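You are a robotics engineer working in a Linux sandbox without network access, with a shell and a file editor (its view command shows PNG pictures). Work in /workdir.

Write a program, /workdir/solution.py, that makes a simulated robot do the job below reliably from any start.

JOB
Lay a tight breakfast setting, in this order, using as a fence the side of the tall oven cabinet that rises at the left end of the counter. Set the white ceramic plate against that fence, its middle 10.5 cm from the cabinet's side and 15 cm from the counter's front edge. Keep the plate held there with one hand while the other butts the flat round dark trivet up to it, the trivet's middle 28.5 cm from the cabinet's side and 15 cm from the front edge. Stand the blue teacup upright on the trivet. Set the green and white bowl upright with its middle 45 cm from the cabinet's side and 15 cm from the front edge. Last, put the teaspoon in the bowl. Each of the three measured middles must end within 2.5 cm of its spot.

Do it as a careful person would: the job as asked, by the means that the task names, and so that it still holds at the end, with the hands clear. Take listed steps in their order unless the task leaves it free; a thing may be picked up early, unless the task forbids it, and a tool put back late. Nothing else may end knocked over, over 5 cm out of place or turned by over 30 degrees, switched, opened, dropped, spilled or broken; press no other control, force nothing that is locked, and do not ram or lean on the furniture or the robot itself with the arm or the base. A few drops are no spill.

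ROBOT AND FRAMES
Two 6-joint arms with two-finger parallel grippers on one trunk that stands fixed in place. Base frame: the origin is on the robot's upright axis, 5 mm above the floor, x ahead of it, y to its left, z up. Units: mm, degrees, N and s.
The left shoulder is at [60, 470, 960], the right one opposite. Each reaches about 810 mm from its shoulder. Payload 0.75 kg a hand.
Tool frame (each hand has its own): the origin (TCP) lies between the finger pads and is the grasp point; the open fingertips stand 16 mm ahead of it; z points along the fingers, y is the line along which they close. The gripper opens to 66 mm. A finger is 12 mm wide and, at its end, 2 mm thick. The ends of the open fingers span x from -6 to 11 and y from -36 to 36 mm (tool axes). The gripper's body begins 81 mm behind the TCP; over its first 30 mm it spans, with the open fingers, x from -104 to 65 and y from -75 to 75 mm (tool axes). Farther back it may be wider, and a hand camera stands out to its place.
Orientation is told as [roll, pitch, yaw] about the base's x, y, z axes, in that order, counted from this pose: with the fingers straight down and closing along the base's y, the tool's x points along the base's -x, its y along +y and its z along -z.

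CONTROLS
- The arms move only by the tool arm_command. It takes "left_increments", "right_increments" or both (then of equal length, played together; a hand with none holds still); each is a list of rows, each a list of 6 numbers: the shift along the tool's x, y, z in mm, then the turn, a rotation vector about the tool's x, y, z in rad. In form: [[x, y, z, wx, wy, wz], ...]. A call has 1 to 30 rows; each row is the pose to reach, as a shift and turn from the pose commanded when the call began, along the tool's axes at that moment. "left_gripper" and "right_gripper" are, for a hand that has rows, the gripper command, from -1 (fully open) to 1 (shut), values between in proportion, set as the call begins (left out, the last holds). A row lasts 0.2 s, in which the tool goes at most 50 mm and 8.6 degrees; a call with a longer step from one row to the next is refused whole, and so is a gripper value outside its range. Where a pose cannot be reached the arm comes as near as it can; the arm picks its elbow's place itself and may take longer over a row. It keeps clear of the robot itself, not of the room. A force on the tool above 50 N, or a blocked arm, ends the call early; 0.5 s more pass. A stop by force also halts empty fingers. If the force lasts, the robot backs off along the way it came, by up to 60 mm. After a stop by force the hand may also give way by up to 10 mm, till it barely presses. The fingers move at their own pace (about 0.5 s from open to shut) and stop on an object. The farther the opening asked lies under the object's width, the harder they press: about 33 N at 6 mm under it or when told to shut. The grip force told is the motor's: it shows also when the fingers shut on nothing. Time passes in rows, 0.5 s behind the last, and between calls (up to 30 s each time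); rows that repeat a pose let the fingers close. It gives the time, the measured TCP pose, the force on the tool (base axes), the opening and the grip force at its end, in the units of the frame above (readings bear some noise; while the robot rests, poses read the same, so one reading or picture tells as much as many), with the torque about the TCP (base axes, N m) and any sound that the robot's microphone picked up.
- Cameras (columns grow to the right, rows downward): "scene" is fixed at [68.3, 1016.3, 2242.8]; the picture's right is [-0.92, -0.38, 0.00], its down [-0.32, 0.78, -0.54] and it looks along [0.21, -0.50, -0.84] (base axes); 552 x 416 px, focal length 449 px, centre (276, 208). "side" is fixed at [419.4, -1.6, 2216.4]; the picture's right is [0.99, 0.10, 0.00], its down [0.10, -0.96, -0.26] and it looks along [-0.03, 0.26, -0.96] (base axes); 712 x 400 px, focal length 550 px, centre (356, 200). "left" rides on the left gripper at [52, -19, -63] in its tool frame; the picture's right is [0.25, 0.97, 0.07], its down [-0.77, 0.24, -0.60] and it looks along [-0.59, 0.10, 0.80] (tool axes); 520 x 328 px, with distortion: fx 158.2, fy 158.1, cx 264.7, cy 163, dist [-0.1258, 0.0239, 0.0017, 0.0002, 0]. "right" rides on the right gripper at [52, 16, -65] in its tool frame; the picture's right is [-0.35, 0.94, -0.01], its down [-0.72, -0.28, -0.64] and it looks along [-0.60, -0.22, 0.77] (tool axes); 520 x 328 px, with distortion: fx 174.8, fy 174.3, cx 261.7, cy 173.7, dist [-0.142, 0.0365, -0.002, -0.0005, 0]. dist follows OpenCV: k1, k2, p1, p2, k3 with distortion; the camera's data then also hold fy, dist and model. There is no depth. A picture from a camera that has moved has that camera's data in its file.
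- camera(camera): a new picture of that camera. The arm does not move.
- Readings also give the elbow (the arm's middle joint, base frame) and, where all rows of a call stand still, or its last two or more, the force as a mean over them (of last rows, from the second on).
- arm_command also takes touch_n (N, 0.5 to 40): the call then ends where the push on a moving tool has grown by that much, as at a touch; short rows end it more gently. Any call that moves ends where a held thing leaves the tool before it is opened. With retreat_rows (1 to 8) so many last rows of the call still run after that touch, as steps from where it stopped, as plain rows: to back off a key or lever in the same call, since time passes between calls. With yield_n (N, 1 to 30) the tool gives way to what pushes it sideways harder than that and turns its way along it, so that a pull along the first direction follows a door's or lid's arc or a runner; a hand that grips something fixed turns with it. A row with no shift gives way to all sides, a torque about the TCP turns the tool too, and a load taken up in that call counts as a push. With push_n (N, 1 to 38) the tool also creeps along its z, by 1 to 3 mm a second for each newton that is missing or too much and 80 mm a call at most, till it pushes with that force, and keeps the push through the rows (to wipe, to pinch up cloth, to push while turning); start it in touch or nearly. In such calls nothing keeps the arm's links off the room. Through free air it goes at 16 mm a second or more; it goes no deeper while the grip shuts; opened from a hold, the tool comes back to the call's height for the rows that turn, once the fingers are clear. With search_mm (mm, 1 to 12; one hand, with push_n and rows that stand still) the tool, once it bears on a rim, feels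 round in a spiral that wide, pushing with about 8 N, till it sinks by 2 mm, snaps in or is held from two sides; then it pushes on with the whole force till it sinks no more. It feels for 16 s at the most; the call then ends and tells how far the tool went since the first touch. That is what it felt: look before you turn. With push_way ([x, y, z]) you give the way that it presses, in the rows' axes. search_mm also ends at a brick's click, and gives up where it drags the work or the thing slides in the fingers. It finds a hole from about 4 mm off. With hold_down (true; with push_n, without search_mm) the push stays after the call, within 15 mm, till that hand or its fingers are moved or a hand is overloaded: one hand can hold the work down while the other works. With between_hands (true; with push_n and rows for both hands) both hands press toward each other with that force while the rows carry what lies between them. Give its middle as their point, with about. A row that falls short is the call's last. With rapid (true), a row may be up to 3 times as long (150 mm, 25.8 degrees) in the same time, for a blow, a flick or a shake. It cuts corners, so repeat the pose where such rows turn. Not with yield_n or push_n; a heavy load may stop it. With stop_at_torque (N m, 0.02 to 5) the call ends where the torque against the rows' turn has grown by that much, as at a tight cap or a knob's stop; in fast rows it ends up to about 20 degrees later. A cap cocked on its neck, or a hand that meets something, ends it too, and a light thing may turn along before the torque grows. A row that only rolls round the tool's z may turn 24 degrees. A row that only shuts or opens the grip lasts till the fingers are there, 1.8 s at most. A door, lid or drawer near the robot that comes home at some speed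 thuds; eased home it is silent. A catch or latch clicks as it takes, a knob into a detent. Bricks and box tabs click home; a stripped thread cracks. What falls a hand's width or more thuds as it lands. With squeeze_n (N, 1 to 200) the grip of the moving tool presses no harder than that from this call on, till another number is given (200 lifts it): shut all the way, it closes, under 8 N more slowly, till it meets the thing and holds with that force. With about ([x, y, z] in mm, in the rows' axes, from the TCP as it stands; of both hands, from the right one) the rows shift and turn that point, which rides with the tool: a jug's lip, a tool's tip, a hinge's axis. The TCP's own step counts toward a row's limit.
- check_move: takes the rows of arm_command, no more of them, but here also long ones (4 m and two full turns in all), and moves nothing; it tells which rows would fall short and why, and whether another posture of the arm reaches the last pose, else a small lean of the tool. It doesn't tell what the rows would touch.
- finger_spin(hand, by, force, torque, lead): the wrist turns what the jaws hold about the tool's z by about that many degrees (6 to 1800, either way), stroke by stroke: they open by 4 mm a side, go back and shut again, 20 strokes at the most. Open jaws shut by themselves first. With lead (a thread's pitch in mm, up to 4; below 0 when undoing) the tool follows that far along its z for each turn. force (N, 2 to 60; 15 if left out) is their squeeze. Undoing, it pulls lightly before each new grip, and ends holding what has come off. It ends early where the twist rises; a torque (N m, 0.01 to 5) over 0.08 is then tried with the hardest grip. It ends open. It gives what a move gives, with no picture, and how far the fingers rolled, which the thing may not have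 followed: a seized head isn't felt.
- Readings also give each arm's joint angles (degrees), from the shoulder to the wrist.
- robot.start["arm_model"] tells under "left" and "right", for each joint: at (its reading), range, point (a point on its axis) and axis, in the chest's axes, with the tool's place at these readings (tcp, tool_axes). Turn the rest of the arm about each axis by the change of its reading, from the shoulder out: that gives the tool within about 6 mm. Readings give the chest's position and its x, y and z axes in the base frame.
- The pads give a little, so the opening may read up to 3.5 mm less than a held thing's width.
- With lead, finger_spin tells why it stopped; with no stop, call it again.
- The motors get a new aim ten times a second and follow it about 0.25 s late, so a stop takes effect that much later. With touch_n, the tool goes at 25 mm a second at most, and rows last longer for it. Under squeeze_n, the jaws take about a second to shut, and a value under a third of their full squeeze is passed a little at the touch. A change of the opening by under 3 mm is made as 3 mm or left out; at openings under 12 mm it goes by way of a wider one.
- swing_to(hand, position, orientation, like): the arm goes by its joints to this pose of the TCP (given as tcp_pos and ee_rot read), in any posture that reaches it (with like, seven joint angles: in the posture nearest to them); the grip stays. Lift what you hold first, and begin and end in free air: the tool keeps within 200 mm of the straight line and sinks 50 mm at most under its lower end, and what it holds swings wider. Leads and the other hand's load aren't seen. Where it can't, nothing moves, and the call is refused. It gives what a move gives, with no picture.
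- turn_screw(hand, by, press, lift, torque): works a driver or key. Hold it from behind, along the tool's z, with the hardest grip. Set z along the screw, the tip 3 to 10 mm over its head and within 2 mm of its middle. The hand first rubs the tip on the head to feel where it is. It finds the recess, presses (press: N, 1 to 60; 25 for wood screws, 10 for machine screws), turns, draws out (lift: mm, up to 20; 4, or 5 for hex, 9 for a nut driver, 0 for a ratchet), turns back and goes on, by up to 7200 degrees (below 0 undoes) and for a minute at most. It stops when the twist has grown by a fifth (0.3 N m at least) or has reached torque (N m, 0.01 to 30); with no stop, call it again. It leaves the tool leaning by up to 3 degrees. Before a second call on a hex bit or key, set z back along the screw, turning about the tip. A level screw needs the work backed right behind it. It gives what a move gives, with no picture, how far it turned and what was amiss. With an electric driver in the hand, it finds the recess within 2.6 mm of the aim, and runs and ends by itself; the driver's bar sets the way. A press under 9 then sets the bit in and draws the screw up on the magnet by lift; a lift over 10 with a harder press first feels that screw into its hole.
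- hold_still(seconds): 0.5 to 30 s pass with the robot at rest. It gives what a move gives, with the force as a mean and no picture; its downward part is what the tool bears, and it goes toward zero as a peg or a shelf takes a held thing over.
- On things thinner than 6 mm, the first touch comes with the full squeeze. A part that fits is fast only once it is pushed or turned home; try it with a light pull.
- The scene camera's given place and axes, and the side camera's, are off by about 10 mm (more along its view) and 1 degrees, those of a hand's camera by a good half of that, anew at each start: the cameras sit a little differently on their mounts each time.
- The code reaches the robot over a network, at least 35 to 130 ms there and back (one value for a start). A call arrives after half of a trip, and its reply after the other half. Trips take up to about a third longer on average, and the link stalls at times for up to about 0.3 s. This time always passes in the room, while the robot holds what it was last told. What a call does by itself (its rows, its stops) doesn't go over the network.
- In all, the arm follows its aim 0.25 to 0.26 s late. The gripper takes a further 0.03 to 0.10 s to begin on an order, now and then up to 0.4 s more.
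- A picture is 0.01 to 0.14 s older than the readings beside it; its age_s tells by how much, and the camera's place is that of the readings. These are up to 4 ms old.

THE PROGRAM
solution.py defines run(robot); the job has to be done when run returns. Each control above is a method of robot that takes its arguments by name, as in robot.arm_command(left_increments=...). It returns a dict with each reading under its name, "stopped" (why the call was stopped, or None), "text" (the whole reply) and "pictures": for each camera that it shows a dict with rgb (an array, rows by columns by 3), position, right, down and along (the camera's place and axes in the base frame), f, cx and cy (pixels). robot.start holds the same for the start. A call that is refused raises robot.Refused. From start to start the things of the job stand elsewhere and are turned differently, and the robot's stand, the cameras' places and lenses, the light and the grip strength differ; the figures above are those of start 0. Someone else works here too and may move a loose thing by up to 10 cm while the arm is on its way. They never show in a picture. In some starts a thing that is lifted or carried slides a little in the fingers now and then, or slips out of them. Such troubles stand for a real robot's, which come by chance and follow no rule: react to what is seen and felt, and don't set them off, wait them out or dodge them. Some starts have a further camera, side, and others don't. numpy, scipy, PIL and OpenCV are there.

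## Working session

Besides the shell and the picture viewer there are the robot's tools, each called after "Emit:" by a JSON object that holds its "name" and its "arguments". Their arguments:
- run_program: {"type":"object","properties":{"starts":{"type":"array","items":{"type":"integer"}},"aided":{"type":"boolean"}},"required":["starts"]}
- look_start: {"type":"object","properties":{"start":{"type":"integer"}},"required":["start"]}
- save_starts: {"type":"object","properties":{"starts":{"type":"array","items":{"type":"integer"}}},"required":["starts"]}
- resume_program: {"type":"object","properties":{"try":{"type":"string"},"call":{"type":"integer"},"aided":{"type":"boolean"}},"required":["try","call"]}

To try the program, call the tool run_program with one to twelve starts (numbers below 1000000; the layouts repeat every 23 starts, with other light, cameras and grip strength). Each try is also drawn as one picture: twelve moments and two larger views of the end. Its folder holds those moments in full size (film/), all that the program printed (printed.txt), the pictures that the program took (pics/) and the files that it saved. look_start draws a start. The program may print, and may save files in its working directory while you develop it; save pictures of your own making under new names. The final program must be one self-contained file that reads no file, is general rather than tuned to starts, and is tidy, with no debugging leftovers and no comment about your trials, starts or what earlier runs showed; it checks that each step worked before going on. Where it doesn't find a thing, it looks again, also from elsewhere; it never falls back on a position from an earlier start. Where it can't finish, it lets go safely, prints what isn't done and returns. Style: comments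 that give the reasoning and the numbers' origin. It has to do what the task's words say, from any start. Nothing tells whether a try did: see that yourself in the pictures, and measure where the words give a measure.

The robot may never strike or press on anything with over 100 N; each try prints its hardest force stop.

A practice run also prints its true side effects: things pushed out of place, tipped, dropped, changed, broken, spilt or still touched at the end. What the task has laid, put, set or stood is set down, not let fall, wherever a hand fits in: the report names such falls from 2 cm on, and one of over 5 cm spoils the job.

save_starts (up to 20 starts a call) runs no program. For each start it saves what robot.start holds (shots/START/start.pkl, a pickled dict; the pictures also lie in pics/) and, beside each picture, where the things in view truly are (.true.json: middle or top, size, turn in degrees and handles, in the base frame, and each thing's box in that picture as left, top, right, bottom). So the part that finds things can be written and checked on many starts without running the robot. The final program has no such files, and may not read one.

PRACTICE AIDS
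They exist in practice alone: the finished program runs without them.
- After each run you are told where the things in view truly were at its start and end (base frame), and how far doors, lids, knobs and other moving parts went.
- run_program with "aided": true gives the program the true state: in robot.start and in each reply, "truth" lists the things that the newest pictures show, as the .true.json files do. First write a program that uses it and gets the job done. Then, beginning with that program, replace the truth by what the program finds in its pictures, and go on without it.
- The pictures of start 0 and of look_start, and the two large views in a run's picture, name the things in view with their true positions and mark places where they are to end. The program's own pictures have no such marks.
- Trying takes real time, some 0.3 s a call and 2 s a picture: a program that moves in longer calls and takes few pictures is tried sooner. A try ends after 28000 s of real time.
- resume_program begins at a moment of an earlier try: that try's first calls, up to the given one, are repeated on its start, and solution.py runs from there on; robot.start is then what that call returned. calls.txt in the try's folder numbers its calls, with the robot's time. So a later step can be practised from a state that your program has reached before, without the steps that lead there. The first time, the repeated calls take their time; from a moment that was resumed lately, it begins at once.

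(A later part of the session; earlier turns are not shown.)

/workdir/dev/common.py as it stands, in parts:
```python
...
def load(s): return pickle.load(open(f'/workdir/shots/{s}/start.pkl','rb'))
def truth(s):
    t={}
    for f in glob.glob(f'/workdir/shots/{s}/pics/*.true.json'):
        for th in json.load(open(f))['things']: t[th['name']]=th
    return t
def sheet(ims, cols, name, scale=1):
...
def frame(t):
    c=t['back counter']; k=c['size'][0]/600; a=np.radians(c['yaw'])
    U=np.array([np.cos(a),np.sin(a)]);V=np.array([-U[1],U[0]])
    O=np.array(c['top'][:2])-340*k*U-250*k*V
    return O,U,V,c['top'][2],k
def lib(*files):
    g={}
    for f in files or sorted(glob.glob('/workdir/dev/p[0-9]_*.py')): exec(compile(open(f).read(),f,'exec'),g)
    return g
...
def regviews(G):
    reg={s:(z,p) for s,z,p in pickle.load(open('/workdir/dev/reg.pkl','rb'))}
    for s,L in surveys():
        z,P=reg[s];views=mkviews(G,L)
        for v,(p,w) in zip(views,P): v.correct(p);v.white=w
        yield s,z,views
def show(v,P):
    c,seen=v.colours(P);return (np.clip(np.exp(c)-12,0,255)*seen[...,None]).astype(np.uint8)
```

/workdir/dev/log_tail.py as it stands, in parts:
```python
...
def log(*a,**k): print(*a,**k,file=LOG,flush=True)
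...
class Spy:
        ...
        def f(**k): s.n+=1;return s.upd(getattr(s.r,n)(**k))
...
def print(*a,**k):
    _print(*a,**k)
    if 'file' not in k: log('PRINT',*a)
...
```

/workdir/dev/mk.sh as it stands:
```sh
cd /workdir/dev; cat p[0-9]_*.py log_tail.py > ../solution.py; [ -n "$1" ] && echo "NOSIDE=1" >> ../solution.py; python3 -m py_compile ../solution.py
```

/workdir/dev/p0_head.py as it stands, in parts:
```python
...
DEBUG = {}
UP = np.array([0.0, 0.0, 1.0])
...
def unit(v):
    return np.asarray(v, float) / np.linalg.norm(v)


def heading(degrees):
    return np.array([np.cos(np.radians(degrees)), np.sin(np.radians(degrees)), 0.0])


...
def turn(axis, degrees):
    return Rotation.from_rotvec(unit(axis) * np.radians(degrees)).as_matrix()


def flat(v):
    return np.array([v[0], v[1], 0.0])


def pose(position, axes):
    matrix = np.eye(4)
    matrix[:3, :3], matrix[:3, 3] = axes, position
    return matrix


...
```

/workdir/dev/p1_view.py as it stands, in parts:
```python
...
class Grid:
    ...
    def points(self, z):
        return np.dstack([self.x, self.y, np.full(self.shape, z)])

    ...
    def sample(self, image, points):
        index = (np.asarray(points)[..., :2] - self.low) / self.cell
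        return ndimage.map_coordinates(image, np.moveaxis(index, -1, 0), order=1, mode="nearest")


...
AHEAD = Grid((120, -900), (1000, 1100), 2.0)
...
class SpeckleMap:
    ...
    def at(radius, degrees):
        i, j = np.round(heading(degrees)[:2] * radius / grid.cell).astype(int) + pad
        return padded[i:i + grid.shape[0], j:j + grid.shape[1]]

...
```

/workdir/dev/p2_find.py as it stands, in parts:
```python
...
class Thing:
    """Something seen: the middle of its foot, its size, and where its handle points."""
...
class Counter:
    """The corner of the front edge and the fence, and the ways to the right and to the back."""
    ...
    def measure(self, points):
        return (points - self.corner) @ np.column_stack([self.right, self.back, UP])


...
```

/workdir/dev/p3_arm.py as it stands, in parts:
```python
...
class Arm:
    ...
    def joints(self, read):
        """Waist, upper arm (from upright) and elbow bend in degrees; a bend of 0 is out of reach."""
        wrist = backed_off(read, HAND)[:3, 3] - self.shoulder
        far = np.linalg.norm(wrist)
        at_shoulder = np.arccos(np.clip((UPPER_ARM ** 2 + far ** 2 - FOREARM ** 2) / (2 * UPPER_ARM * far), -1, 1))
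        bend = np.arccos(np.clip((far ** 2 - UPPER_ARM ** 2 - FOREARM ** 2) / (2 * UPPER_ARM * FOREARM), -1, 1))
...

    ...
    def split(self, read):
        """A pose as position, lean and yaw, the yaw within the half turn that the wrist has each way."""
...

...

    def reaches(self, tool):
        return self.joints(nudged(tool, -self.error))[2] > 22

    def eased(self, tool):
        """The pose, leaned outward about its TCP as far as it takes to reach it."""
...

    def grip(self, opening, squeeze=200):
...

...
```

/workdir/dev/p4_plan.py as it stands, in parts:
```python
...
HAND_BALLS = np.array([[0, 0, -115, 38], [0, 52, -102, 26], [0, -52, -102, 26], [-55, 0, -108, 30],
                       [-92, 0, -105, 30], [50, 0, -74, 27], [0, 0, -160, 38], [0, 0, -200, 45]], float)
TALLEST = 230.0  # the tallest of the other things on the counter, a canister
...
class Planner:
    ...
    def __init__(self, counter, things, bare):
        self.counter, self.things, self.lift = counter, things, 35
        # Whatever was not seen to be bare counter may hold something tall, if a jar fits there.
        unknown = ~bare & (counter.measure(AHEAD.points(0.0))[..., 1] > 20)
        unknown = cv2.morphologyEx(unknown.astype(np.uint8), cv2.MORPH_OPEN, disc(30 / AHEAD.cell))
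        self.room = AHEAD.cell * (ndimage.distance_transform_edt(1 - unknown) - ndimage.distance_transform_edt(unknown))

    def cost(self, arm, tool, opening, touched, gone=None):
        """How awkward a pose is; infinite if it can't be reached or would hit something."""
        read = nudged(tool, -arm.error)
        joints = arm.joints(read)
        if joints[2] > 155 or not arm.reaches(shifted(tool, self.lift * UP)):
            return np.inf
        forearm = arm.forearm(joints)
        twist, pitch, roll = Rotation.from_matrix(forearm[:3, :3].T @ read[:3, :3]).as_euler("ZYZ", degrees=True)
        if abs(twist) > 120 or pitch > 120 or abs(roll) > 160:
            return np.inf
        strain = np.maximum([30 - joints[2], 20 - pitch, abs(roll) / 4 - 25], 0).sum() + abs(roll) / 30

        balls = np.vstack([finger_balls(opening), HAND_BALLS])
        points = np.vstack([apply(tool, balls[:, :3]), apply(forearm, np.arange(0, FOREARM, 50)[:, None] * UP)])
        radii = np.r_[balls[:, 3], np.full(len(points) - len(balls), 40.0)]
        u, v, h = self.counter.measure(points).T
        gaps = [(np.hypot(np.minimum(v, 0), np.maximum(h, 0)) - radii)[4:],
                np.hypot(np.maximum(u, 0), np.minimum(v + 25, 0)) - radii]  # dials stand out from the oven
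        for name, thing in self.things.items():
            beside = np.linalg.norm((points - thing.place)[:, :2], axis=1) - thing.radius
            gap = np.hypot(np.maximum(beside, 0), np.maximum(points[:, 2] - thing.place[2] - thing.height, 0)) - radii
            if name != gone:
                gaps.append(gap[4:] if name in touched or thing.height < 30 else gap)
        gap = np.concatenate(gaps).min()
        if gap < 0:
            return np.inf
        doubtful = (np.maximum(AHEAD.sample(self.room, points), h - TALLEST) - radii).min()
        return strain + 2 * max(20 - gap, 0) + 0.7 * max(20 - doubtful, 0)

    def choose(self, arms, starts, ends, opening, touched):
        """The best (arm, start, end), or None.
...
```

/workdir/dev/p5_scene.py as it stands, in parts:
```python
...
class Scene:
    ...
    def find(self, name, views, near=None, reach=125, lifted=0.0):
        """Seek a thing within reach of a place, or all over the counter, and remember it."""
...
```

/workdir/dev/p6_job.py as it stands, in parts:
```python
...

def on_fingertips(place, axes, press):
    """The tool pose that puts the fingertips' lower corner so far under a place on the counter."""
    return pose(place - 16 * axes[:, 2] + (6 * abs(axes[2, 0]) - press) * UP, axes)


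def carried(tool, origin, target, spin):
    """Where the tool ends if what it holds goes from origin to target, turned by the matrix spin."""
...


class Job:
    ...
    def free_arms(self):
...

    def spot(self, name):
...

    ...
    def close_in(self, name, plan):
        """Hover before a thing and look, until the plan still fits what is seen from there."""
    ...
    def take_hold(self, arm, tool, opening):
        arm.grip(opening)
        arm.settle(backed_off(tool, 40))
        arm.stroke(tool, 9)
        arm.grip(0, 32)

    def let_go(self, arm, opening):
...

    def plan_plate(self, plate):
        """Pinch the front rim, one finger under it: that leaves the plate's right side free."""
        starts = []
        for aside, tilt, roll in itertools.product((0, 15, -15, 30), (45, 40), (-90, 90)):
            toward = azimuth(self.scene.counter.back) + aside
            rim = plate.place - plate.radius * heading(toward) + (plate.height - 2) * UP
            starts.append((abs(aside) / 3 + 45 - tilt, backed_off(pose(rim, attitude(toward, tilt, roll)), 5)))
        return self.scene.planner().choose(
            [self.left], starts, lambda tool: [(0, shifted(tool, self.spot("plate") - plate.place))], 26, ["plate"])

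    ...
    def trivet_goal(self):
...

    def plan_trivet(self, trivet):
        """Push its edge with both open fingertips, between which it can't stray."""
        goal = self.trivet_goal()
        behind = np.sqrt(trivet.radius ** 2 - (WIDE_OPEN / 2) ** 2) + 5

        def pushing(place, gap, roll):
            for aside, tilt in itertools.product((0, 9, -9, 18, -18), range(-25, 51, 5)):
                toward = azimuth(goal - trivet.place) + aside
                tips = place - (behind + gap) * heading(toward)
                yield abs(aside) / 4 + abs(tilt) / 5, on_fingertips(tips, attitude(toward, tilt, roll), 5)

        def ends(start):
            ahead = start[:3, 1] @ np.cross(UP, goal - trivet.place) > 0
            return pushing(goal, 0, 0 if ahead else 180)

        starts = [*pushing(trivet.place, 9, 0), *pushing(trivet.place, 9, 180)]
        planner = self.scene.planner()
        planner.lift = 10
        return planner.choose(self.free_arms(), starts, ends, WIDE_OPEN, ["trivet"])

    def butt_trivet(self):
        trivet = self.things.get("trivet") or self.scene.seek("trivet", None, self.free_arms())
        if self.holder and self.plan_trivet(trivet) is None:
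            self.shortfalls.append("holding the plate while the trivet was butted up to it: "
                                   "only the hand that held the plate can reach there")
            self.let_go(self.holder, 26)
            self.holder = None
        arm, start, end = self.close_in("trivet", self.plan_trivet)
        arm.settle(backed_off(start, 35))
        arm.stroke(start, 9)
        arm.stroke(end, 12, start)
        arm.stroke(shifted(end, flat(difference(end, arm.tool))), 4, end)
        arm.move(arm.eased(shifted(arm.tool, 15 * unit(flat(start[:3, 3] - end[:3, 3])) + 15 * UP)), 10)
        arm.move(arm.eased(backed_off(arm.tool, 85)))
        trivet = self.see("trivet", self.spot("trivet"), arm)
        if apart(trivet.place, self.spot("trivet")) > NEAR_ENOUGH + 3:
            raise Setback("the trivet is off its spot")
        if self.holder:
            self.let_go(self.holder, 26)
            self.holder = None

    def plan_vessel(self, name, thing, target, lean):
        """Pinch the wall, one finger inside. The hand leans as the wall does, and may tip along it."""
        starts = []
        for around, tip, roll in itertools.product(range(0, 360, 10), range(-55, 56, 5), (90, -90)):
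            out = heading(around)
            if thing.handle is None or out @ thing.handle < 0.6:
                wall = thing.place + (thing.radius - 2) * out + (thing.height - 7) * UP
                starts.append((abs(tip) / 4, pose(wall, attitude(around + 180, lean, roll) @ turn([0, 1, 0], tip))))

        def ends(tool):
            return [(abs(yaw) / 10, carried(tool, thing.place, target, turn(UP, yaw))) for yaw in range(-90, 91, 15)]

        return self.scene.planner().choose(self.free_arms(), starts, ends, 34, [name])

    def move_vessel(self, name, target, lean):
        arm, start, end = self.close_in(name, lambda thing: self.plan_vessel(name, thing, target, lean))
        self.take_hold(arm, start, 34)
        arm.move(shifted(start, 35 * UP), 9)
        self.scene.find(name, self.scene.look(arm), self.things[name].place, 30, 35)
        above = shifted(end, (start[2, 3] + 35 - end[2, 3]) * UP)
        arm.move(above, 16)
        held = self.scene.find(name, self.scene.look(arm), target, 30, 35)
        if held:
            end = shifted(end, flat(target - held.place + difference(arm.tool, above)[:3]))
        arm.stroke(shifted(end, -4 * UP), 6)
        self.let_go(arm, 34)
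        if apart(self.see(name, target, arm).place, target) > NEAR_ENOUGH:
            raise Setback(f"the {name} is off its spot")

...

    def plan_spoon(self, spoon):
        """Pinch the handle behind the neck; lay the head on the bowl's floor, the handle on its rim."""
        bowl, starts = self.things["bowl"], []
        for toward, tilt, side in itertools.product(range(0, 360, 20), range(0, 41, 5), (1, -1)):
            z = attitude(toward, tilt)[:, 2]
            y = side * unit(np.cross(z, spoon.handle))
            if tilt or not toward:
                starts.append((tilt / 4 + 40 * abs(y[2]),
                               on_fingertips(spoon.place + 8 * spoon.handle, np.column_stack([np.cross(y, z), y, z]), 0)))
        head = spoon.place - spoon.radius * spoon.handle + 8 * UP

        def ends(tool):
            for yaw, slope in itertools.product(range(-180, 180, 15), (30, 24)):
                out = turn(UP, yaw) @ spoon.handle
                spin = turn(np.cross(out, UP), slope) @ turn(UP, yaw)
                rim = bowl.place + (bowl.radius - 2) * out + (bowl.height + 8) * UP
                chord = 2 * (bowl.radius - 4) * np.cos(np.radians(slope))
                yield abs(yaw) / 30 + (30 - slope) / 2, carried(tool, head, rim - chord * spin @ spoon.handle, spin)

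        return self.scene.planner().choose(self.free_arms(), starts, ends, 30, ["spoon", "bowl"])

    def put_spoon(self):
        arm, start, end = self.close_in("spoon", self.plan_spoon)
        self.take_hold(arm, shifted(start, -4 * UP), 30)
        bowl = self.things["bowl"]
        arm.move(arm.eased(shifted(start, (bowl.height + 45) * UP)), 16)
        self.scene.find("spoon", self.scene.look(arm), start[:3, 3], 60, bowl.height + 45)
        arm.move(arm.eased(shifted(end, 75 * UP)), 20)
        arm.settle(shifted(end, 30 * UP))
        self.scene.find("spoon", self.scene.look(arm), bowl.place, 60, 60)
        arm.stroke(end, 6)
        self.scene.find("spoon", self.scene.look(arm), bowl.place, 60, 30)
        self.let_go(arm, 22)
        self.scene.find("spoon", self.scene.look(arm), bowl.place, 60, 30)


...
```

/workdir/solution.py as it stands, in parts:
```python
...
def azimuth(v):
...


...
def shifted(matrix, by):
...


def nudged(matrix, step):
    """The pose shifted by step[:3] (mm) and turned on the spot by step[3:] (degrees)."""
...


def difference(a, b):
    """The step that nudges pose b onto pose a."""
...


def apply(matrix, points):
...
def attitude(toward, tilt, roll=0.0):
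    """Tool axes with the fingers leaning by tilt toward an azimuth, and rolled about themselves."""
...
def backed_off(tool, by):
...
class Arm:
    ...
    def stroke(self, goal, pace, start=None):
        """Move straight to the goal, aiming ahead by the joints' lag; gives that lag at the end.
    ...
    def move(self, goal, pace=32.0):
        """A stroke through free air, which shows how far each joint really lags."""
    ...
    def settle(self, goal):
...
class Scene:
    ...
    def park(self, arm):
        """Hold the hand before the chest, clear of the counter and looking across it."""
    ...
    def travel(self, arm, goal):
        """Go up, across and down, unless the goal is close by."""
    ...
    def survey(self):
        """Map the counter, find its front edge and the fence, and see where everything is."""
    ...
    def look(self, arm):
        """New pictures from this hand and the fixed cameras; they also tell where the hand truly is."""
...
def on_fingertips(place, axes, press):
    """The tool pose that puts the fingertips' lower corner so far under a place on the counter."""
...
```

```bash
cd /workdir/dev; grep -A40 "^mount\|find spoon" ../runs/010_start1/log.txt | cut -c1-130 | grep -v locate | head -50
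cat > t21.py <<'E'
from common import *
import time,sys,types
G=lib();globals().update(G)
def fake(s,err=0):
    t=truth(s);t={**truth(s+23 if s<17 else s),**t};O,U,V,z,k=frame(t)
    job=Job(types.SimpleNamespace(start=load(s)));S=job.scene;S.counter=Counter(np.r_[O,z],np.r_[U,0],np.r_[V,0]);S.map.z=z
    rng=np.random.default_rng(s)
    for a in S.arms:a.mount_error=0;a.error=err*rng.normal(size=6)*[3,3,3,2.5,2.5,2.5]
    P=lambda n:np.r_[t[n]['centre'][:2],z];h=unit(flat(np.array(t['teacup']['handles'][0])-P('teacup')))
    S.things.update(plate=Thing(P('side plate'),99,20,1),trivet=Thing(P('round trivet'),75,9,1),cup=Thing(P('teacup')-13*h,42,62,1,h),bowl=Thing(P('cereal bowl'),t['cereal bowl']['size'][0]/2-1,t['cereal bowl']['size'][2],1),spoon=Thing(P('teaspoon'),t['teaspoon']['size'][0]/2,14,1,-heading(t['teaspoon']['yaw'])))
    uv=S.counter.measure(AHEAD.points(z));S.map.bare=(uv[...,1]<440)&(uv[...,0]<1000)
    for n in('honey jar','canister','tissue box','lid'):
        if n in t:S.map.bare&=np.hypot(AHEAD.x-P(n)[0],AHEAD.y-P(n)[1])>t[n]['size'][0]/2+5
    return job
def desc(c):
    if not c: return 'NONE'
    a,s,e=c;f=lambda T:f"{np.degrees(np.arccos(-T[2,2])):.0f}/{a.split(T)[6]-a.joints(T)[0]:.0f}"
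    return f"{a.name[0]} c{DEBUG['cost']:.0f} {f(s)}>{f(e)}"
if __name__=='__main__':
  for s in range(23):
    t0=time.time();j=fake(s,int(sys.argv[1]));T=j.things;out=[desc(j.plan_plate(T['plate']))]
    T['plate'].place=j.scene.counter.at(97,150);j.holder=j.left;c=j.plan_trivet(T['trivet']);j.holder=None
    out.append(desc(c or j.plan_trivet(T['trivet'])));T['trivet'].place=j.trivet_goal()
    out.append(desc(j.plan_vessel('cup',T['cup'],T['trivet'].place+9*UP,5)));T['cup'].place=T['trivet'].place+9*UP
    out.append(desc(j.plan_vessel('bowl',T['bowl'],j.spot('bowl'),15)));T['bowl'].place=j.spot('bowl')
    out.append(desc(j.plan_spoon(T['spoon'])))
    print(s,*out,f'{time.time()-t0:.0f}s',sep=' | ')
E
python3 t21.py 1
```

```text
  find spoon OK 0.63 r75.0 [660. 242.   0.] -98 TRUE [645. 239.] z[ 0. 13.] tilt 0 yaw 83.0
  plan 0 left (array([306.,  54.,  22.]), array([  1., -45.,   0., -88.])) (array([105.,  47.,  22.]), array([  1., -45.,   0., -8
   #28 mv r [ 659. -198.  232.] miss [ 0.6  0.2 -0.9  0.1 -0.4 -0. ] J [ 63 -18   0  92  -1 108   8] o 66.0
   #29 mv l [306. -10. 165.] miss [ 3.4  2.7 -0.6  0.2  0.2  0.9] J [ 67   8   0  86 -44  74 -11] o 66.0
   #30 mv l [306. -10.  85.] miss [ 3.3  2.8  0.2  0.3 -0.3  0.6] J [ 67  11   0  98 -49  64   1] o 66.0
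  find plate OK 0.62 r99.0 [306. 156.   0.]  TRUE [300. 150.] z[ 0. 20.] tilt 0 yaw -89.0
  plan 0 left (array([306.,  53.,  22.]), array([  1., -45.,   0., -88.])) (array([105.,  47.,  22.]), array([  1., -45.,   0., -8
   #35 grip l (26,) {} 25.9 [302.  -8.  82.]
   #36 mv l [306.  25.  50.] miss [ 0.7  3.4  0.7  0.6 -0.4  0.1] J [ 63  15   0 100 -53  56   4] o 25.9
   #37 mv l [306.  25.  50.] miss [ 1.1  1.9 -1.2  0.7 -0.1  0.2] J [ 63  16   0  99 -52  56   3] o 25.9
   #38 mv l [306.  53.  22.] miss [-0.   2.6  2.6  0.5 -0.1 -0.1] J [ 60  19   0  99 -54  51   4] o 25.9
   #39 grip l (0, 32) {} 4.3 [304.  56.  25.]
   #40 mv l [119.  47.  22.] miss [ 2.  -0.9  6.8  0.3 -0.8 -0.1] J [ 42  -6   0 132 -65  33   4] o 4.1
  find plate OK 0.50 r99.0 [121. 148.   0.]  TRUE [116. 141.] z[-2. 24.] tilt 1 yaw -89.0
   #45 mv l [93. 49. 22.] miss [ 2.6 -3.4  6.5  0.3 -0.9 -0.7] J [ 37  -8   0 136 -66  30   2] o 4.1
  find plate OK 0.52 r99.0 [100. 149.   0.]  TRUE [ 95. 142.] z[-2. 23.] tilt 1 yaw -90.0
  plan 24 right (array([576.,  87.,  11.]), array([ 0., -0.,  0., 80.])) (array([344., 110.,  12.]), array([ 31., -16.,   0.,  62.
  plan 24 right (array([576.,  87.,  11.]), array([ 0., -0.,  0., 80.])) (array([344., 110.,  12.]), array([ 31., -16.,   0.,  62.
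   #50 mv r [577.  85. 165.] miss [ 0.1  0.8 -2.8  0.2  0.1 -0.2] J [ 38  33   0  37  -1 109 -41] o 66.0
   #51 mv r [576.  87. 101.] miss [-0.1 -0.3  3.5  0.3 -0.2  0. ] J [ 38  32   0  50  -1  99 -41] o 66.0
  find trivet OK 0.67 r75.0 [497. 104.   0.]  TRUE [488. 100.] z[-2. 10.] tilt 0 yaw -89.0
  plan 37 right (array([577.,  88.,  11.]), array([ 0., -0.,  0., 80.])) (array([346., 109.,  11.]), array([ 35., -19.,   0.,  62.
   #56 mv r [577.  88.  46.] miss [ 1.  -0.2 -0.9  0.2  0.3 -0.2] J [ 38  34   0  58  -1  91 -41] o 66.0
   #57 mv r [577.  88.  11.] miss [-0.1 -0.3  7.   0.1 -0.2 -0.1] J [ 39  34   0  64  -2  86 -41] o 65.5
   #59 mv r [346. 109.  11.] miss [ 1.3  0.8  3.7  0.1 -0.4  0.3] J [ 51  49   0  44   8  51 -14] o 66.0
   #60 mv r [346. 108.  11.] miss [ 1.5  1.1  3.1  0.1 -0.7  0.4] J [ 51  48   0  46   8  50 -14] o 66.0
   #61 mv r [360. 108.  29.] miss [ -2.4   1.9 -16.7  -1.2   1.    0.4] J [ 50  46   0  50   9  50 -16] o 66.0
   #62 mv r [405.  80.  79.] miss [-0.2 -1.8 -0.5 -0.2  0.3 -0.3] J [ 49  31   0  64   9  51 -17] o 66.0
  find trivet OK 0.70 r75.0 [280. 148.   0.]  TRUE [272. 143.] z[-2. 10.] tilt 0 yaw -101.0
   #67 grip l (26,) {} 25.9 [93. 52. 26.]
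   #68 mv l [93. 19. 57.] miss [ 1.8 -1.2  3.9  0.1 -0.7 -0.3] J [ 42 -17   0 137 -57  37  -5] o 25.9
   #69 mv l [ 94. -22. 103.] miss [-1.8  0.6  1.7  0.3 -0.5  0.2] J [ 51 -28   0 136 -50  50 -10] o 25.9
   #70 grip l (66.0,) {} 66.0 [ 94. -25. 106.]
  plan inf
PRINT Not done: no hand can get at the cup
   #71 mv l [ 94. -25. 165.] miss [ 1.4  3.4  0.4  0.4 -0.5  0.3] J [ 51 -31   0 126 -44  59 -22] o 66.0
0 | l c20 40/-30>40/-95 | l c6 0/-62>0/-100 | l c1 5/10>5/-17 | l c1 15/9>15/-20 | l c11 25/69>5/7 | 1s
1 | l c0 45/-29>45/-50 | r c20 0/39>35/9 | NONE | r c2 15/-13>15/-46 | r c25 15/56>36/113 | 1s
2 | l c1 45/-22>45/-37 | r c8 10/37>20/30 | r c13 40/45>40/16 | r c1 15/21>15/4 | r c28 10/149>34/104 | 1s
3 | l c0 45/-26>45/-44 | r c6 0/34>20/25 | r c12 45/15>45/-7 | r c1 15/26>15/4 | r c64 20/-157>44/-100 | 1s
4 | l c0 45/-17>45/-29 | r c13 20/43>30/40 | r c12 45/8>45/-13 | r c1 15/7>15/-20 | NONE | 1s
5 | l c19 40/106>40/50 | l c7 0/-65>5/-102 | l c7 11/84>11/62 | l c1 15/8>15/-23 | l c2 5/11>25/-4 | 1s
6 | l c6 45/-17>45/-45 | r c40 10/17>40/3 | l c16 50/-18>50/-34 | r c4 15/57>15/50 | r c28 15/114>36/109 | 2s
7 | l c1 45/-32>45/-63 | r c54 0/38>45/8 | l c12 45/-3>45/-4 | r c6 15/98>15/66 | NONE | 1s
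8 | l c2 45/-43>45/-68 | r c36 10/29>40/14 | NONE | r c4 15/73>15/51 | NONE | 1s
9 | l c1 45/-21>45/-37 | r c24 5/24>35/26 | NONE | r c2 15/-18>15/-46 | r c38 40/-51>22/-54 | 1s
10 | l c1 45/-16>45/-28 | r c10 25/36>15/31 | r c14 50/12>50/-8 | r c0 15/11>15/-4 | r c28 10/149>34/93 | 1s
11 | l c1 45/-25>45/-46 | r c15 25/20>30/28 | l c16 50/-1>50/-16 | r c2 15/39>15/22 | r c23 15/94>25/84 | 1s
12 | l c1 45/-24>45/-37 | r c4 10/35>0/22 | r c8 30/9>30/-14 | r c1 15/15>15/-9 | r c3 0/-35>30/-47 | 1s
13 | l c1 45/-22>45/-38 | r c35 20/21>35/26 | NONE | r c4 15/68>15/50 | r c36 15/-105>34/-120 | 1s
14 | l c11 45/-17>45/-63 | l c6 5/-62>0/-88 | l c4 5/72>5/49 | l c1 15/17>15/-8 | NONE | 1s
15 | l c1 45/-18>45/-30 | r c13 25/41>25/38 | r c15 50/-15>50/-38 | r c1 15/19>15/-7 | r c68 35/119>45/83 | 1s
16 | l c12 45/-2>45/-66 | l c6 5/-52>0/-84 | l c0 5/-2>5/-8 | l c1 15/-3>15/-24 | l c23 20/-57>22/-13 | 1s
17 | l c17 40/-25>40/-90 | l c6 5/-64>0/-98 | l c1 5/11>5/-22 | l c1 15/18>15/-6 | l c11 25/32>5/2 | 1s
18 | l c1 45/-34>45/-57 | r c19 0/34>35/4 | NONE | r c3 15/70>15/38 | r c87 20/158>44/130 | 2s
19 | l c1 45/-22>45/-39 | r c12 15/42>30/35 | r c14 50/10>50/-17 | r c2 15/52>15/23 | r c35 35/2>26/33 | 1s
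20 | l c0 45/-36>45/-60 | r c18 0/33>35/15 | NONE | r c3 15/60>15/39 | r c24 15/58>31/113 | 1s
21 | l c0 45/-26>45/-46 | r c11 5/35>30/18 | NONE | r c3 15/58>15/36 | r c18 35/68>11/8 | 1s
22 | l c1 45/-24>45/-40 | r c9 20/33>15/28 | r c11 40/29>40/6 | r c0 15/10>15/-5 | r c35 25/58>29/17 | 1s
```

```bash
cd /workdir/dev; cat > t22.py <<'E'
from common import *
G=lib();globals().update(G)
ims=[]
for s,z,views in regviews(G):
  if s not in(0,19,33,35):continue
  for v in (views[2],views[4]):
    x,zz=np.meshgrid(np.arange(-50,50,.34),np.arange(-90,30,.34),indexing='ij')
    im=show(v,apply(nudged(v.given,v.error),np.dstack([x,np.full(x.shape,33. if v.name=='left' else -33.),zz])))
    im=(255*(im/255)**.5).astype(np.uint8)
    for a in range(-40,50,20):
        for b in range(-80,30,20): cv2.circle(im,(int((b+90)/.34),int((a+50)/.34)),2,(255,0,0) if a or b else (0,255,0),-1)
    ims.append(im)
sheet(ims,4,'v/a.png')
E
python3 t22.py
cat > e6.py <<'E'
def run(robot):
    job=Job(robot);S=job.scene;S.survey();C=S.counter;r=job.right
    p=C.at(380,30);az=azimuth(p-r.shoulder)
    p=C.at(600,170);az=azimuth(p-r.shoulder)
    l=job.left;S.park(r);p=C.at(150,300);az=azimuth(C.back)
    S.travel(l,backed_off(on_fingertips(p,attitude(az,30),0),90));S.look(l)
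    for t in (0,25,45,50,55,60):
        T=on_fingertips(p,attitude(az,t),0);l.move(shifted(T,70*UP));S.look(l);l.settle(shifted(T,25*UP));l.stroke(shifted(T,-8*UP),5);log('TILT',t,difference(l.tool,T));l.move(shifted(T,70*UP))
E
cat p[0-9]_*.py e6.py log_tail.py > ../solution.py
```

```text
(no output)
```

View /workdir/dev/v/a.png

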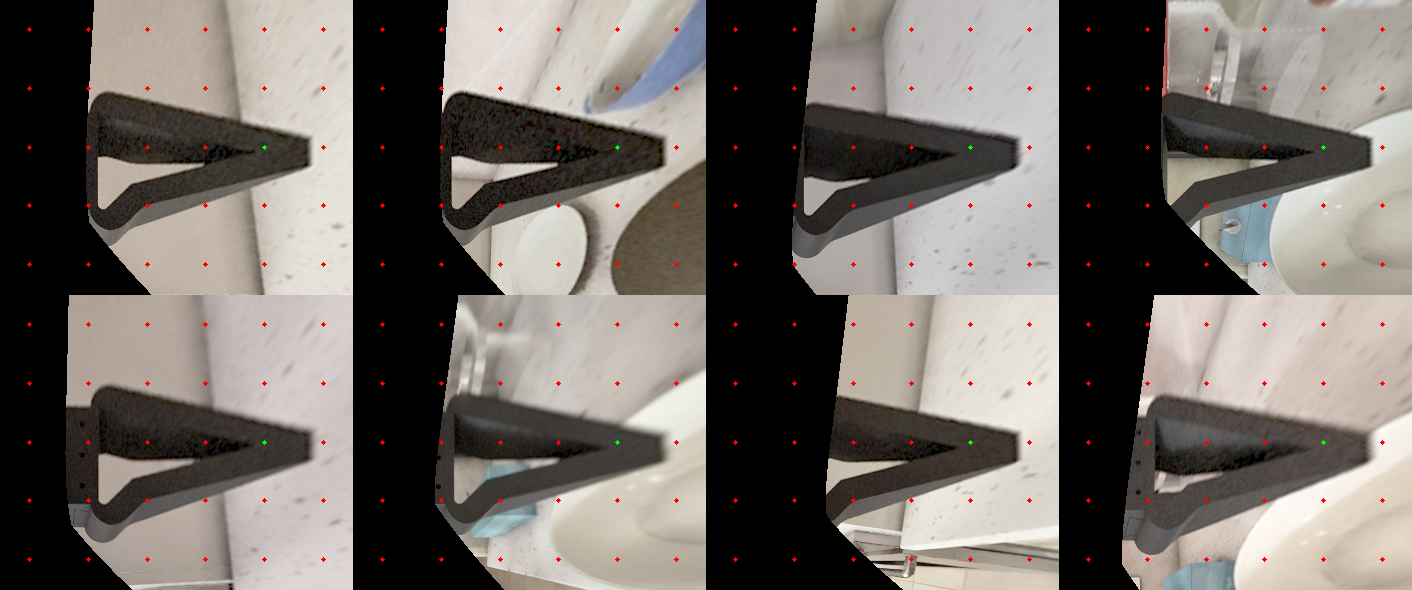

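Emit:
{"name": "run_program", "arguments": {"starts": [0], "aided": true}}

```text
start 0: the program ran to its end; ended at 141 s after 92 calls; force stops 0; side effects: none; picture: runs/011_start0/film.png
truly, at the start (base frame, mm): side plate middle [413.0, 532.0, 935.0], turned -84.0 degrees; back counter top [519.0, 502.0, 925.0], turned -84.0 degrees; round trivet middle [382.0, 337.0, 930.0], turned -84.0 degrees; teacup middle [571.0, 361.0, 957.0], turned 78.0 degrees; cereal bowl middle [404.0, 121.0, 958.0], turned 117.0 degrees; teaspoon middle [616.0, 255.0, 932.0], turned 39.0 degrees; tissue box middle [457.0, -118.0, 985.0], turned -86.0 degrees
truly, at the end (base frame, mm): side plate middle [413.0, 532.0, 935.0], turned -84.0 degrees; back counter top [519.0, 502.0, 925.0], turned -84.0 degrees; round trivet middle [382.0, 337.0, 930.0], turned -84.0 degrees; teacup middle [571.0, 361.0, 957.0], turned 78.0 degrees; cereal bowl middle [404.0, 121.0, 958.0], turned 117.0 degrees; teaspoon middle [616.0, 255.0, 932.0], turned 39.0 degrees; first back drawer middle [444.0, 584.0, 776.0], slid to 27.3 (shut 0.0, open 387.0); tissue box middle [457.0, -118.0, 985.0], turned -86.0 degrees
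truly, parts that move: first back drawer slides from 0 (shut) to 387 (open) mm: 27.3 at the start, 27.3 to 27.3 on the way, 27.3 at the end; second back drawer slides from 0 (shut) to 387 (open) mm: 76.9 at the start, 76.9 to 76.9 on the way, 76.9 at the end; oven temperature dial turns from 0 (shut) to 280 (open) degrees: 0 at the start, 0 to 0 on the way, 0 at the end
```

```bash
cd /workdir/dev; grep "TILT\|locate" ../runs/011_start0/log.txt | cut -c1-130
```

```text
  locate left 312 [-0. -0.  0.  0. -0.  0.]
  locate side 90 [144.   11.2 -65.6  -0.5   6.4   1.1]
  locate scene 120 [-1.5 16.3 12.6  0.1 -0.3 -1.5]
  locate left 212 [-5.3  6.1 -1.9  4.5 -0.7  0.4]
  locate left 157 [ 3.2 -6.3 -2.7  1.5 -4.2  0.5]
  locate left 203 [-5.7  0.3 -0.4  4.2  0.2 -0.5]
  locate left 182 [-4.   3.7 -0.7  4.3 -0.4  1.3]
TILT 0 [-3.3 -1.4 -1.1 -0.5 -0.  -0.1]
  locate left 235 [-5.2 -0.2 -0.3  4.3  0.  -0.2]
TILT 25 [ 0.1 -1.1 -0.1  0.  -0.5  0.2]
  locate left 243 [-5.9 -3.7 -2.1  4.   0.6 -0.6]
TILT 45 [ 1.  -0.3  1.3  0.1 -0.7 -0.3]
  locate left 298 [-6.  -5.1 -2.6  3.9  0.9 -0.5]
TILT 50 [ 2.5  0.6  2.5  0.3 -1.2 -0.4]
  locate left 349 [-6.5 -6.1 -4.4  3.7  1.3 -0.6]
TILT 55 [ 0.9 -1.7  3.   0.2 -1.2 -0.5]
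  locate left 307 [-6.5 -7.6 -6.   3.4  1.8 -0.8]
TILT 60 [-0.   0.7  3.2  0.8 -1.3 -0.2]
```

```bash
cd /workdir/dev; python3 - <<'E'
s=open('p3_arm.py').read()
s=s.replace('''    def reaches(self, tool):
        return self.joints(nudged(tool, -self.error))[2] > 22
''','''    def reaches(self, tool, bend=22):
        return self.joints(nudged(tool, -self.error))[2] > bend
''')
open('p3_arm.py','w').write(s)
s=open('p4_plan.py').read()
s=s.replace("[50, 0, -74, 27]","[42, 0, -80, 23]").replace("shifted(tool, self.lift * UP)):","shifted(tool, 12 * UP), bend=12):").replace("self.counter, self.things, self.lift = counter, things, 35","self.counter, self.things = counter, things")
s=s.replace("gaps = [(np.hypot(np.minimum(v, 0), np.maximum(h, 0)) - radii)[4:],","gaps = [2 * (np.hypot(np.minimum(v, 0), np.maximum(h, 0)) - radii)[4:],  # heights are well known")
open('p4_plan.py','w').write(s)
s=open('p6_job.py').read()
s=s.replace('''def on_fingertips(place, axes, press):
    """The tool pose that puts the fingertips' lower corner so far under a place on the counter."""
    return pose(place - 16 * axes[:, 2] + (6 * abs(axes[2, 0]) - press) * UP, axes)''','''def on_fingertips(place, axes):
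    """The tool pose that stands the fingertips' lower corner on a place."""
    return pose(place - 16 * axes[:, 2] + 6 * abs(axes[2, 0]) * UP, axes)''')
s=s.replace("range(-25, 51, 5)","range(-25, 56, 5)").replace("attitude(toward, tilt, roll), 5)\n","attitude(toward, tilt, roll))\n")
s=s.replace('''        planner = self.scene.planner()
        planner.lift = 10
        return planner.choose(''','''        return self.scene.planner().choose(''')
s=s.replace('''        arm.settle(backed_off(start, 35))
''','''        arm.settle(arm.eased(backed_off(start, 35)))
        start, end = shifted(start, -5 * UP), shifted(end, -5 * UP)
''').replace("arm.settle(backed_off(tool, 40))","arm.settle(arm.eased(backed_off(tool, 40)))")
s=s.replace("arm.move(arm.eased(shifted(arm.tool, 15 * unit(","arm.stroke(arm.eased(shifted(arm.tool, 15 * unit(")
s=s.replace('''                wall = thing.place + (thing.radius - 2) * out + (thing.height - 7) * UP
                starts.append((abs(tip) / 4, pose(wall, attitude(around + 180, lean, roll) @ turn([0, 1, 0], tip))))''','''                rim = thing.place + (thing.radius - 2) * out + thing.height * UP
                axes = attitude(around + 180, lean, roll) @ turn([0, 1, 0], tip)
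                starts.append((abs(tip) / 4, backed_off(pose(rim, axes), -5)))''')
s=s.replace('''        arm.move(shifted(start, 35 * UP), 9)
        self.scene.find(name, self.scene.look(arm), self.things[name].place, 30, 35)
        above = shifted(end, (start[2, 3] + 35 - end[2, 3]) * UP)
''','''        inward = 25 * unit(flat(target - self.things[name].place))
        arm.stroke(shifted(start, 12 * UP), 6)
        arm.move(shifted(start, 30 * UP + inward), 9)
        self.scene.find(name, self.scene.look(arm), self.things[name].place + inward, 30, 30)
        above = shifted(end, (start[2, 3] + 30 - end[2, 3]) * UP)
''').replace("target, 30, 35)","target, 30, 30)")
a=s.index('    def plan_spoon');b=s.index('        bowl = self.things["bowl"]\n        arm.move(arm.eased(shifted(start, (bowl')
s=s[:a]+'''    def plan_spoon(self, spoon, may_pause=True):
        """Pinch the handle; lay the head on the bowl's floor and the handle on its rim.

        A far spoon takes a leaning grip, which may not fit into the bowl. Then the plan ends on
        the counter instead, near enough for an upright grip.
        """
        bowl, planner, starts = self.things["bowl"], self.scene.planner(), []
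        for toward, tilt, side, along in itertools.product(range(0, 360, 20), range(0, 46, 5), (1, -1), (8, 28)):
            z = attitude(toward, tilt)[:, 2]
            y = side * unit(np.cross(z, spoon.handle))
            if tilt or not toward:
                starts.append((tilt / 4 + 40 * abs(y[2]) + along / 8,
                               on_fingertips(spoon.place + along * spoon.handle, np.column_stack([np.cross(y, z), y, z]))))
        head = spoon.place - spoon.radius * spoon.handle + 8 * UP
        pauses = [self.scene.counter.at(u, v) for u in (620, 660, 700) for v in (110, 150) if may_pause]

        def ends(tool):
            for yaw, slope in itertools.product(range(-180, 180, 15), (30, 24)):
                out = turn(UP, yaw) @ spoon.handle
                spin = turn(np.cross(out, UP), slope) @ turn(UP, yaw)
                rim = bowl.place + (bowl.radius - 2) * out + (bowl.height + 8) * UP
                chord = 2 * (bowl.radius - 4) * np.cos(np.radians(slope))
                yield abs(yaw) / 30 + (30 - slope) / 2, carried(tool, head, rim - chord * spin @ spoon.handle, spin)
            for place in pauses:
                yield 50 + max(90 - AHEAD.sample(planner.room, [place])[0], 0), shifted(tool, place - spoon.place)

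        return planner.choose(self.free_arms(), starts, ends, 30, ["spoon", "bowl"])

    def put_spoon(self):
        arm, start, end = self.close_in("spoon", self.plan_spoon)
        if end[2, 3] < start[2, 3] + 1:
            self.take_hold(arm, shifted(start, -4 * UP), 30)
            arm.move(arm.eased(shifted(start, 18 * UP)), 9)
            arm.move(shifted(end, 18 * UP), 20)
            arm.stroke(shifted(end, -3 * UP), 6)
            self.let_go(arm, 30)
            self.things["spoon"].place += difference(end, start)[:3]
            arm, start, end = self.close_in("spoon", lambda spoon: self.plan_spoon(spoon, False))
        self.take_hold(arm, shifted(start, -4 * UP), 30)
'''+s[b:]
open('p6_job.py','w').write(s)
E
python3 t21.py 1; sh mk.sh
```

```text
0 | l c20 40/-30>40/-95 | l c6 0/-62>0/-100 | l c1 5/19>5/-6 | l c1 15/9>15/-20 | l c12 25/69>5/7 | 1s
1 | l c0 45/-29>45/-50 | r c12 0/39>45/34 | NONE | r c2 15/-14>15/-46 | r c19 45/75>15/12 | 1s
2 | l c1 45/-22>45/-37 | r c6 0/40>20/30 | r c13 40/45>40/16 | r c1 15/21>15/4 | r c15 10/-28>29/-3 | 1s
3 | l c0 45/-26>45/-44 | r c6 0/34>20/25 | r c12 45/15>45/-7 | r c1 15/26>15/4 | r c45 15/23>39/8 | 1s
4 | l c0 45/-17>45/-29 | r c11 10/46>30/40 | r c13 45/8>45/-13 | r c1 15/7>15/-20 | r c53 20/3>44/-5 | 1s
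5 | l c19 40/106>40/50 | l c7 0/-65>5/-102 | l c6 7/82>7/59 | l c1 15/8>15/-23 | l c3 5/11>25/-4 | 1s
6 | l c6 45/-17>45/-45 | r c11 0/18>45/15 | l c18 50/27>50/34 | r c3 15/44>15/38 | r c17 10/-65>32/-3 | 1s
7 | l c1 45/-32>45/-63 | r c15 0/38>50/20 | l c13 45/9>45/10 | r c5 15/84>15/54 | r c81 40/3>40/-4 | 1s
8 | l c2 45/-43>45/-68 | r c12 0/31>45/27 | NONE | r c4 15/73>15/51 | r c59 30/-2>30/-1 | 1s
9 | l c1 45/-21>45/-37 | r c14 10/42>45/39 | l c31 55/-22>55/-28 | r c2 15/-18>15/-46 | r c31 40/-52>18/-17 | 1s
10 | l c1 45/-16>45/-28 | r c8 10/40>15/31 | r c14 50/12>50/-8 | r c0 15/11>15/-4 | r c14 10/-29>32/-16 | 1s
11 | l c1 45/-25>45/-46 | r c13 25/29>30/28 | l c16 50/-1>50/-15 | r c2 15/39>15/22 | r c21 15/94>25/84 | 1s
12 | l c1 45/-24>45/-37 | r c2 0/39>0/22 | r c8 30/9>30/-14 | r c1 15/15>15/-9 | r c4 0/-35>30/-47 | 1s
13 | l c1 45/-22>45/-38 | r c16 20/40>45/39 | NONE | r c4 15/69>15/50 | r c23 10/74>30/10 | 1s
14 | l c11 45/-17>45/-63 | l c6 5/-62>0/-88 | l c3 5/61>5/38 | l c1 15/17>15/-8 | l c69 40/-2>40/14 | 1s
15 | l c1 45/-18>45/-30 | r c11 15/44>25/38 | r c15 55/5>55/-17 | r c1 15/19>15/-7 | r c64 35/121>45/85 | 1s
16 | l c12 45/-2>45/-66 | l c4 0/-50>0/-84 | l c0 5/-2>5/-8 | l c1 15/-3>15/-24 | l c21 15/-59>26/-17 | 1s
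17 | l c17 40/-25>40/-90 | l c6 5/-64>0/-98 | l c1 5/11>5/-22 | l c1 15/18>15/-6 | l c12 15/31>15/17 | 1s
18 | l c1 45/-34>45/-57 | r c10 0/34>40/28 | NONE | r c3 15/70>15/38 | r c72 35/-24>35/-25 | 2s
19 | l c1 45/-22>45/-39 | r c10 5/46>30/35 | r c15 50/10>50/-17 | r c2 15/52>15/23 | r c30 35/7>7/-1 | 1s
20 | l c0 45/-36>45/-60 | r c10 0/33>40/28 | NONE | r c3 15/60>15/39 | r c23 15/58>31/97 | 1s
21 | l c0 45/-26>45/-46 | r c9 0/37>35/30 | r c22 55/28>55/24 | r c2 15/44>15/25 | r c16 40/69>10/8 | 2s
22 | l c1 45/-24>45/-40 | r c7 10/35>15/28 | r c11 40/29>40/6 | r c0 15/10>15/-5 | r c25 20/63>32/22 | 1s
```

Emit:
{"name": "run_program", "arguments": {"starts": [1,7,0], "aided": true}}

```text
start 1: the program ran to its end; ended at 85 s after 43 calls; force stops 0; side effects: none; picture: runs/012_start1/film.png
truly, at the start (base frame, mm): side plate middle [514.0, 114.0, 931.0], turned -89.0 degrees; back counter top [615.0, 76.0, 921.0], turned -89.0 degrees; round trivet middle [468.0, -75.0, 925.0], turned -89.0 degrees; teacup middle [688.0, -75.0, 952.0], turned 98.0 degrees; cereal bowl middle [461.0, -330.0, 952.0], turned 94.0 degrees; teaspoon middle [609.0, -229.0, 927.0], turned 83.0 degrees; microwave stop button middle [362.0, 629.0, 1247.0], slid to -0.0 (shut 0.0, open 2.0); microwave start button middle [363.0, 569.0, 1247.0], slid to -0.0 (shut 0.0, open 2.0); microwave timer dial middle [354.0, 599.0, 1322.0], turned to 0.0 degrees (shut 0.0, open 300.0); oven temperature dial middle [349.0, 536.0, 949.0], turned to 0.0 degrees (shut 0.0, open 280.0); microwave door middle [371.0, 896.0, 1314.0], turned to 0.0 degrees (shut 0.0, open 95.0)
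truly, at the end (base frame, mm): side plate middle [611.0, 117.0, 931.0], turned -89.0 degrees; back counter top [615.0, 76.0, 921.0], turned -89.0 degrees; round trivet middle [468.0, -75.0, 925.0], turned -89.0 degrees; teacup middle [688.0, -75.0, 952.0], turned 98.0 degrees; cereal bowl middle [461.0, -330.0, 952.0], turned 94.0 degrees; teaspoon middle [609.0, -229.0, 927.0], turned 83.0 degrees; microwave start button middle [363.0, 569.0, 1247.0], slid to -0.0 (shut 0.0, open 2.0); oven temperature dial middle [349.0, 536.0, 949.0], turned to 0.0 degrees (shut 0.0, open 280.0); microwave timer dial middle [354.0, 599.0, 1322.0], turned to 0.0 degrees (shut 0.0, open 300.0); microwave stop button middle [362.0, 629.0, 1247.0], slid to -0.0 (shut 0.0, open 2.0)
truly, parts that move: microwave stop button slides from 0 (shut) to 2 (open) mm: -0 at the start, -0 to -0 on the way, -0 at the end; microwave start button slides from 0 (shut) to 2 (open) mm: -0 at the start, -0 to -0 on the way, -0 at the end; microwave timer dial turns from 0 (shut) to 300 (open) degrees: 0 at the start, 0 to 0 on the way, 0 at the end; oven temperature dial turns from 0 (shut) to 280 (open) degrees: 0 at the start, 0 to 0 on the way, 0 at the end; microwave door turns from 0 (shut) to 95 (open) degrees: 0 at the start, 0 to 0 on the way, 0 at the end; first back drawer slides from 0 (shut) to 380 (open) mm: 26.8 at the start, 26.8 to 26.8 on the way, 26.8 at the end; second back drawer slides from 0 (shut) to 380 (open) mm: 62.9 at the start, 62.9 to 62.9 on the way, 62.9 at the end
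Not done: the plate's rim is not between the fingers

start 7: the program ran to its end; ended at 108 s after 68 calls; force stops 0; side effects: none; picture: runs/012_start7/film.png
truly, at the start (base frame, mm): side plate middle [487.0, 180.0, 929.0], turned -90.0 degrees; back counter top [587.0, 140.0, 920.0], turned -90.0 degrees; round trivet middle [450.0, -32.0, 924.0], turned 90.0 degrees; teacup middle [657.0, 112.0, 950.0], turned -113.0 degrees; cereal bowl middle [460.0, -291.0, 954.0], turned -16.0 degrees; teaspoon middle [647.0, -167.0, 927.0], turned -150.0 degrees; tissue box middle [514.0, -450.0, 978.0], turned -81.0 degrees; lid middle [667.0, -260.0, 1047.0], turned -73.0 degrees
truly, at the end (base frame, mm): side plate middle [484.0, 385.0, 929.0], turned -91.0 degrees; back counter top [587.0, 140.0, 920.0], turned -90.0 degrees; round trivet middle [450.0, -32.0, 924.0], turned 90.0 degrees; teacup middle [657.0, 112.0, 950.0], turned -113.0 degrees; cereal bowl middle [460.0, -291.0, 954.0], turned -16.0 degrees; teaspoon middle [647.0, -167.0, 927.0], turned -150.0 degrees; tissue box middle [514.0, -450.0, 978.0], turned -81.0 degrees; oven temperature dial middle [329.0, 605.0, 947.0], turned to 0.0 degrees (shut 0.0, open 280.0)
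truly, parts that move: oven temperature dial turns from 0 (shut) to 280 (open) degrees: 0 at the start, 0 to 0 on the way, 0 at the end; first back drawer slides from 0 (shut) to 380 (open) mm: 30.2 at the start, 30.2 to 30.2 on the way, 30.2 at the end; second back drawer slides from 0 (shut) to 380 (open) mm: 0 at the start, 0 to 0 on the way, 0 at the end
Not done: no hand can get at the trivet

start 0: the program ran to its end; ended at 100 s after 54 calls; force stops 0; side effects: plate tipped; plate is still touched; picture: runs/012_start0/film.png
truly, at the start (base frame, mm): side plate middle [413.0, 532.0, 935.0], turned -84.0 degrees; back counter top [519.0, 502.0, 925.0], turned -84.0 degrees; round trivet middle [382.0, 337.0, 930.0], turned -84.0 degrees; teacup middle [571.0, 361.0, 957.0], turned 78.0 degrees; cereal bowl middle [404.0, 121.0, 958.0], turned 117.0 degrees; teaspoon middle [616.0, 255.0, 932.0], turned 39.0 degrees; tissue box middle [457.0, -118.0, 985.0], turned -86.0 degrees
truly, at the end (base frame, mm): side plate middle [217.0, 262.0, 1048.0], turned -66.0 degrees; back counter top [519.0, 502.0, 925.0], turned -84.0 degrees; round trivet middle [382.0, 337.0, 930.0], turned -84.0 degrees; teacup middle [571.0, 361.0, 957.0], turned 78.0 degrees; cereal bowl middle [404.0, 121.0, 958.0], turned 117.0 degrees; teaspoon middle [616.0, 255.0, 932.0], turned 39.0 degrees; tissue box middle [457.0, -118.0, 985.0], turned -86.0 degrees
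truly, parts that move: first back drawer slides from 0 (shut) to 387 (open) mm: 27.3 at the start, 27.3 to 27.3 on the way, 27.3 at the end; second back drawer slides from 0 (shut) to 387 (open) mm: 76.9 at the start, 76.9 to 76.9 on the way, 76.9 at the end; oven temperature dial turns from 0 (shut) to 280 (open) degrees: 0 at the start, 0 to 0 on the way, 0 at the end
Not done: the plate is nowhere to be seen
```

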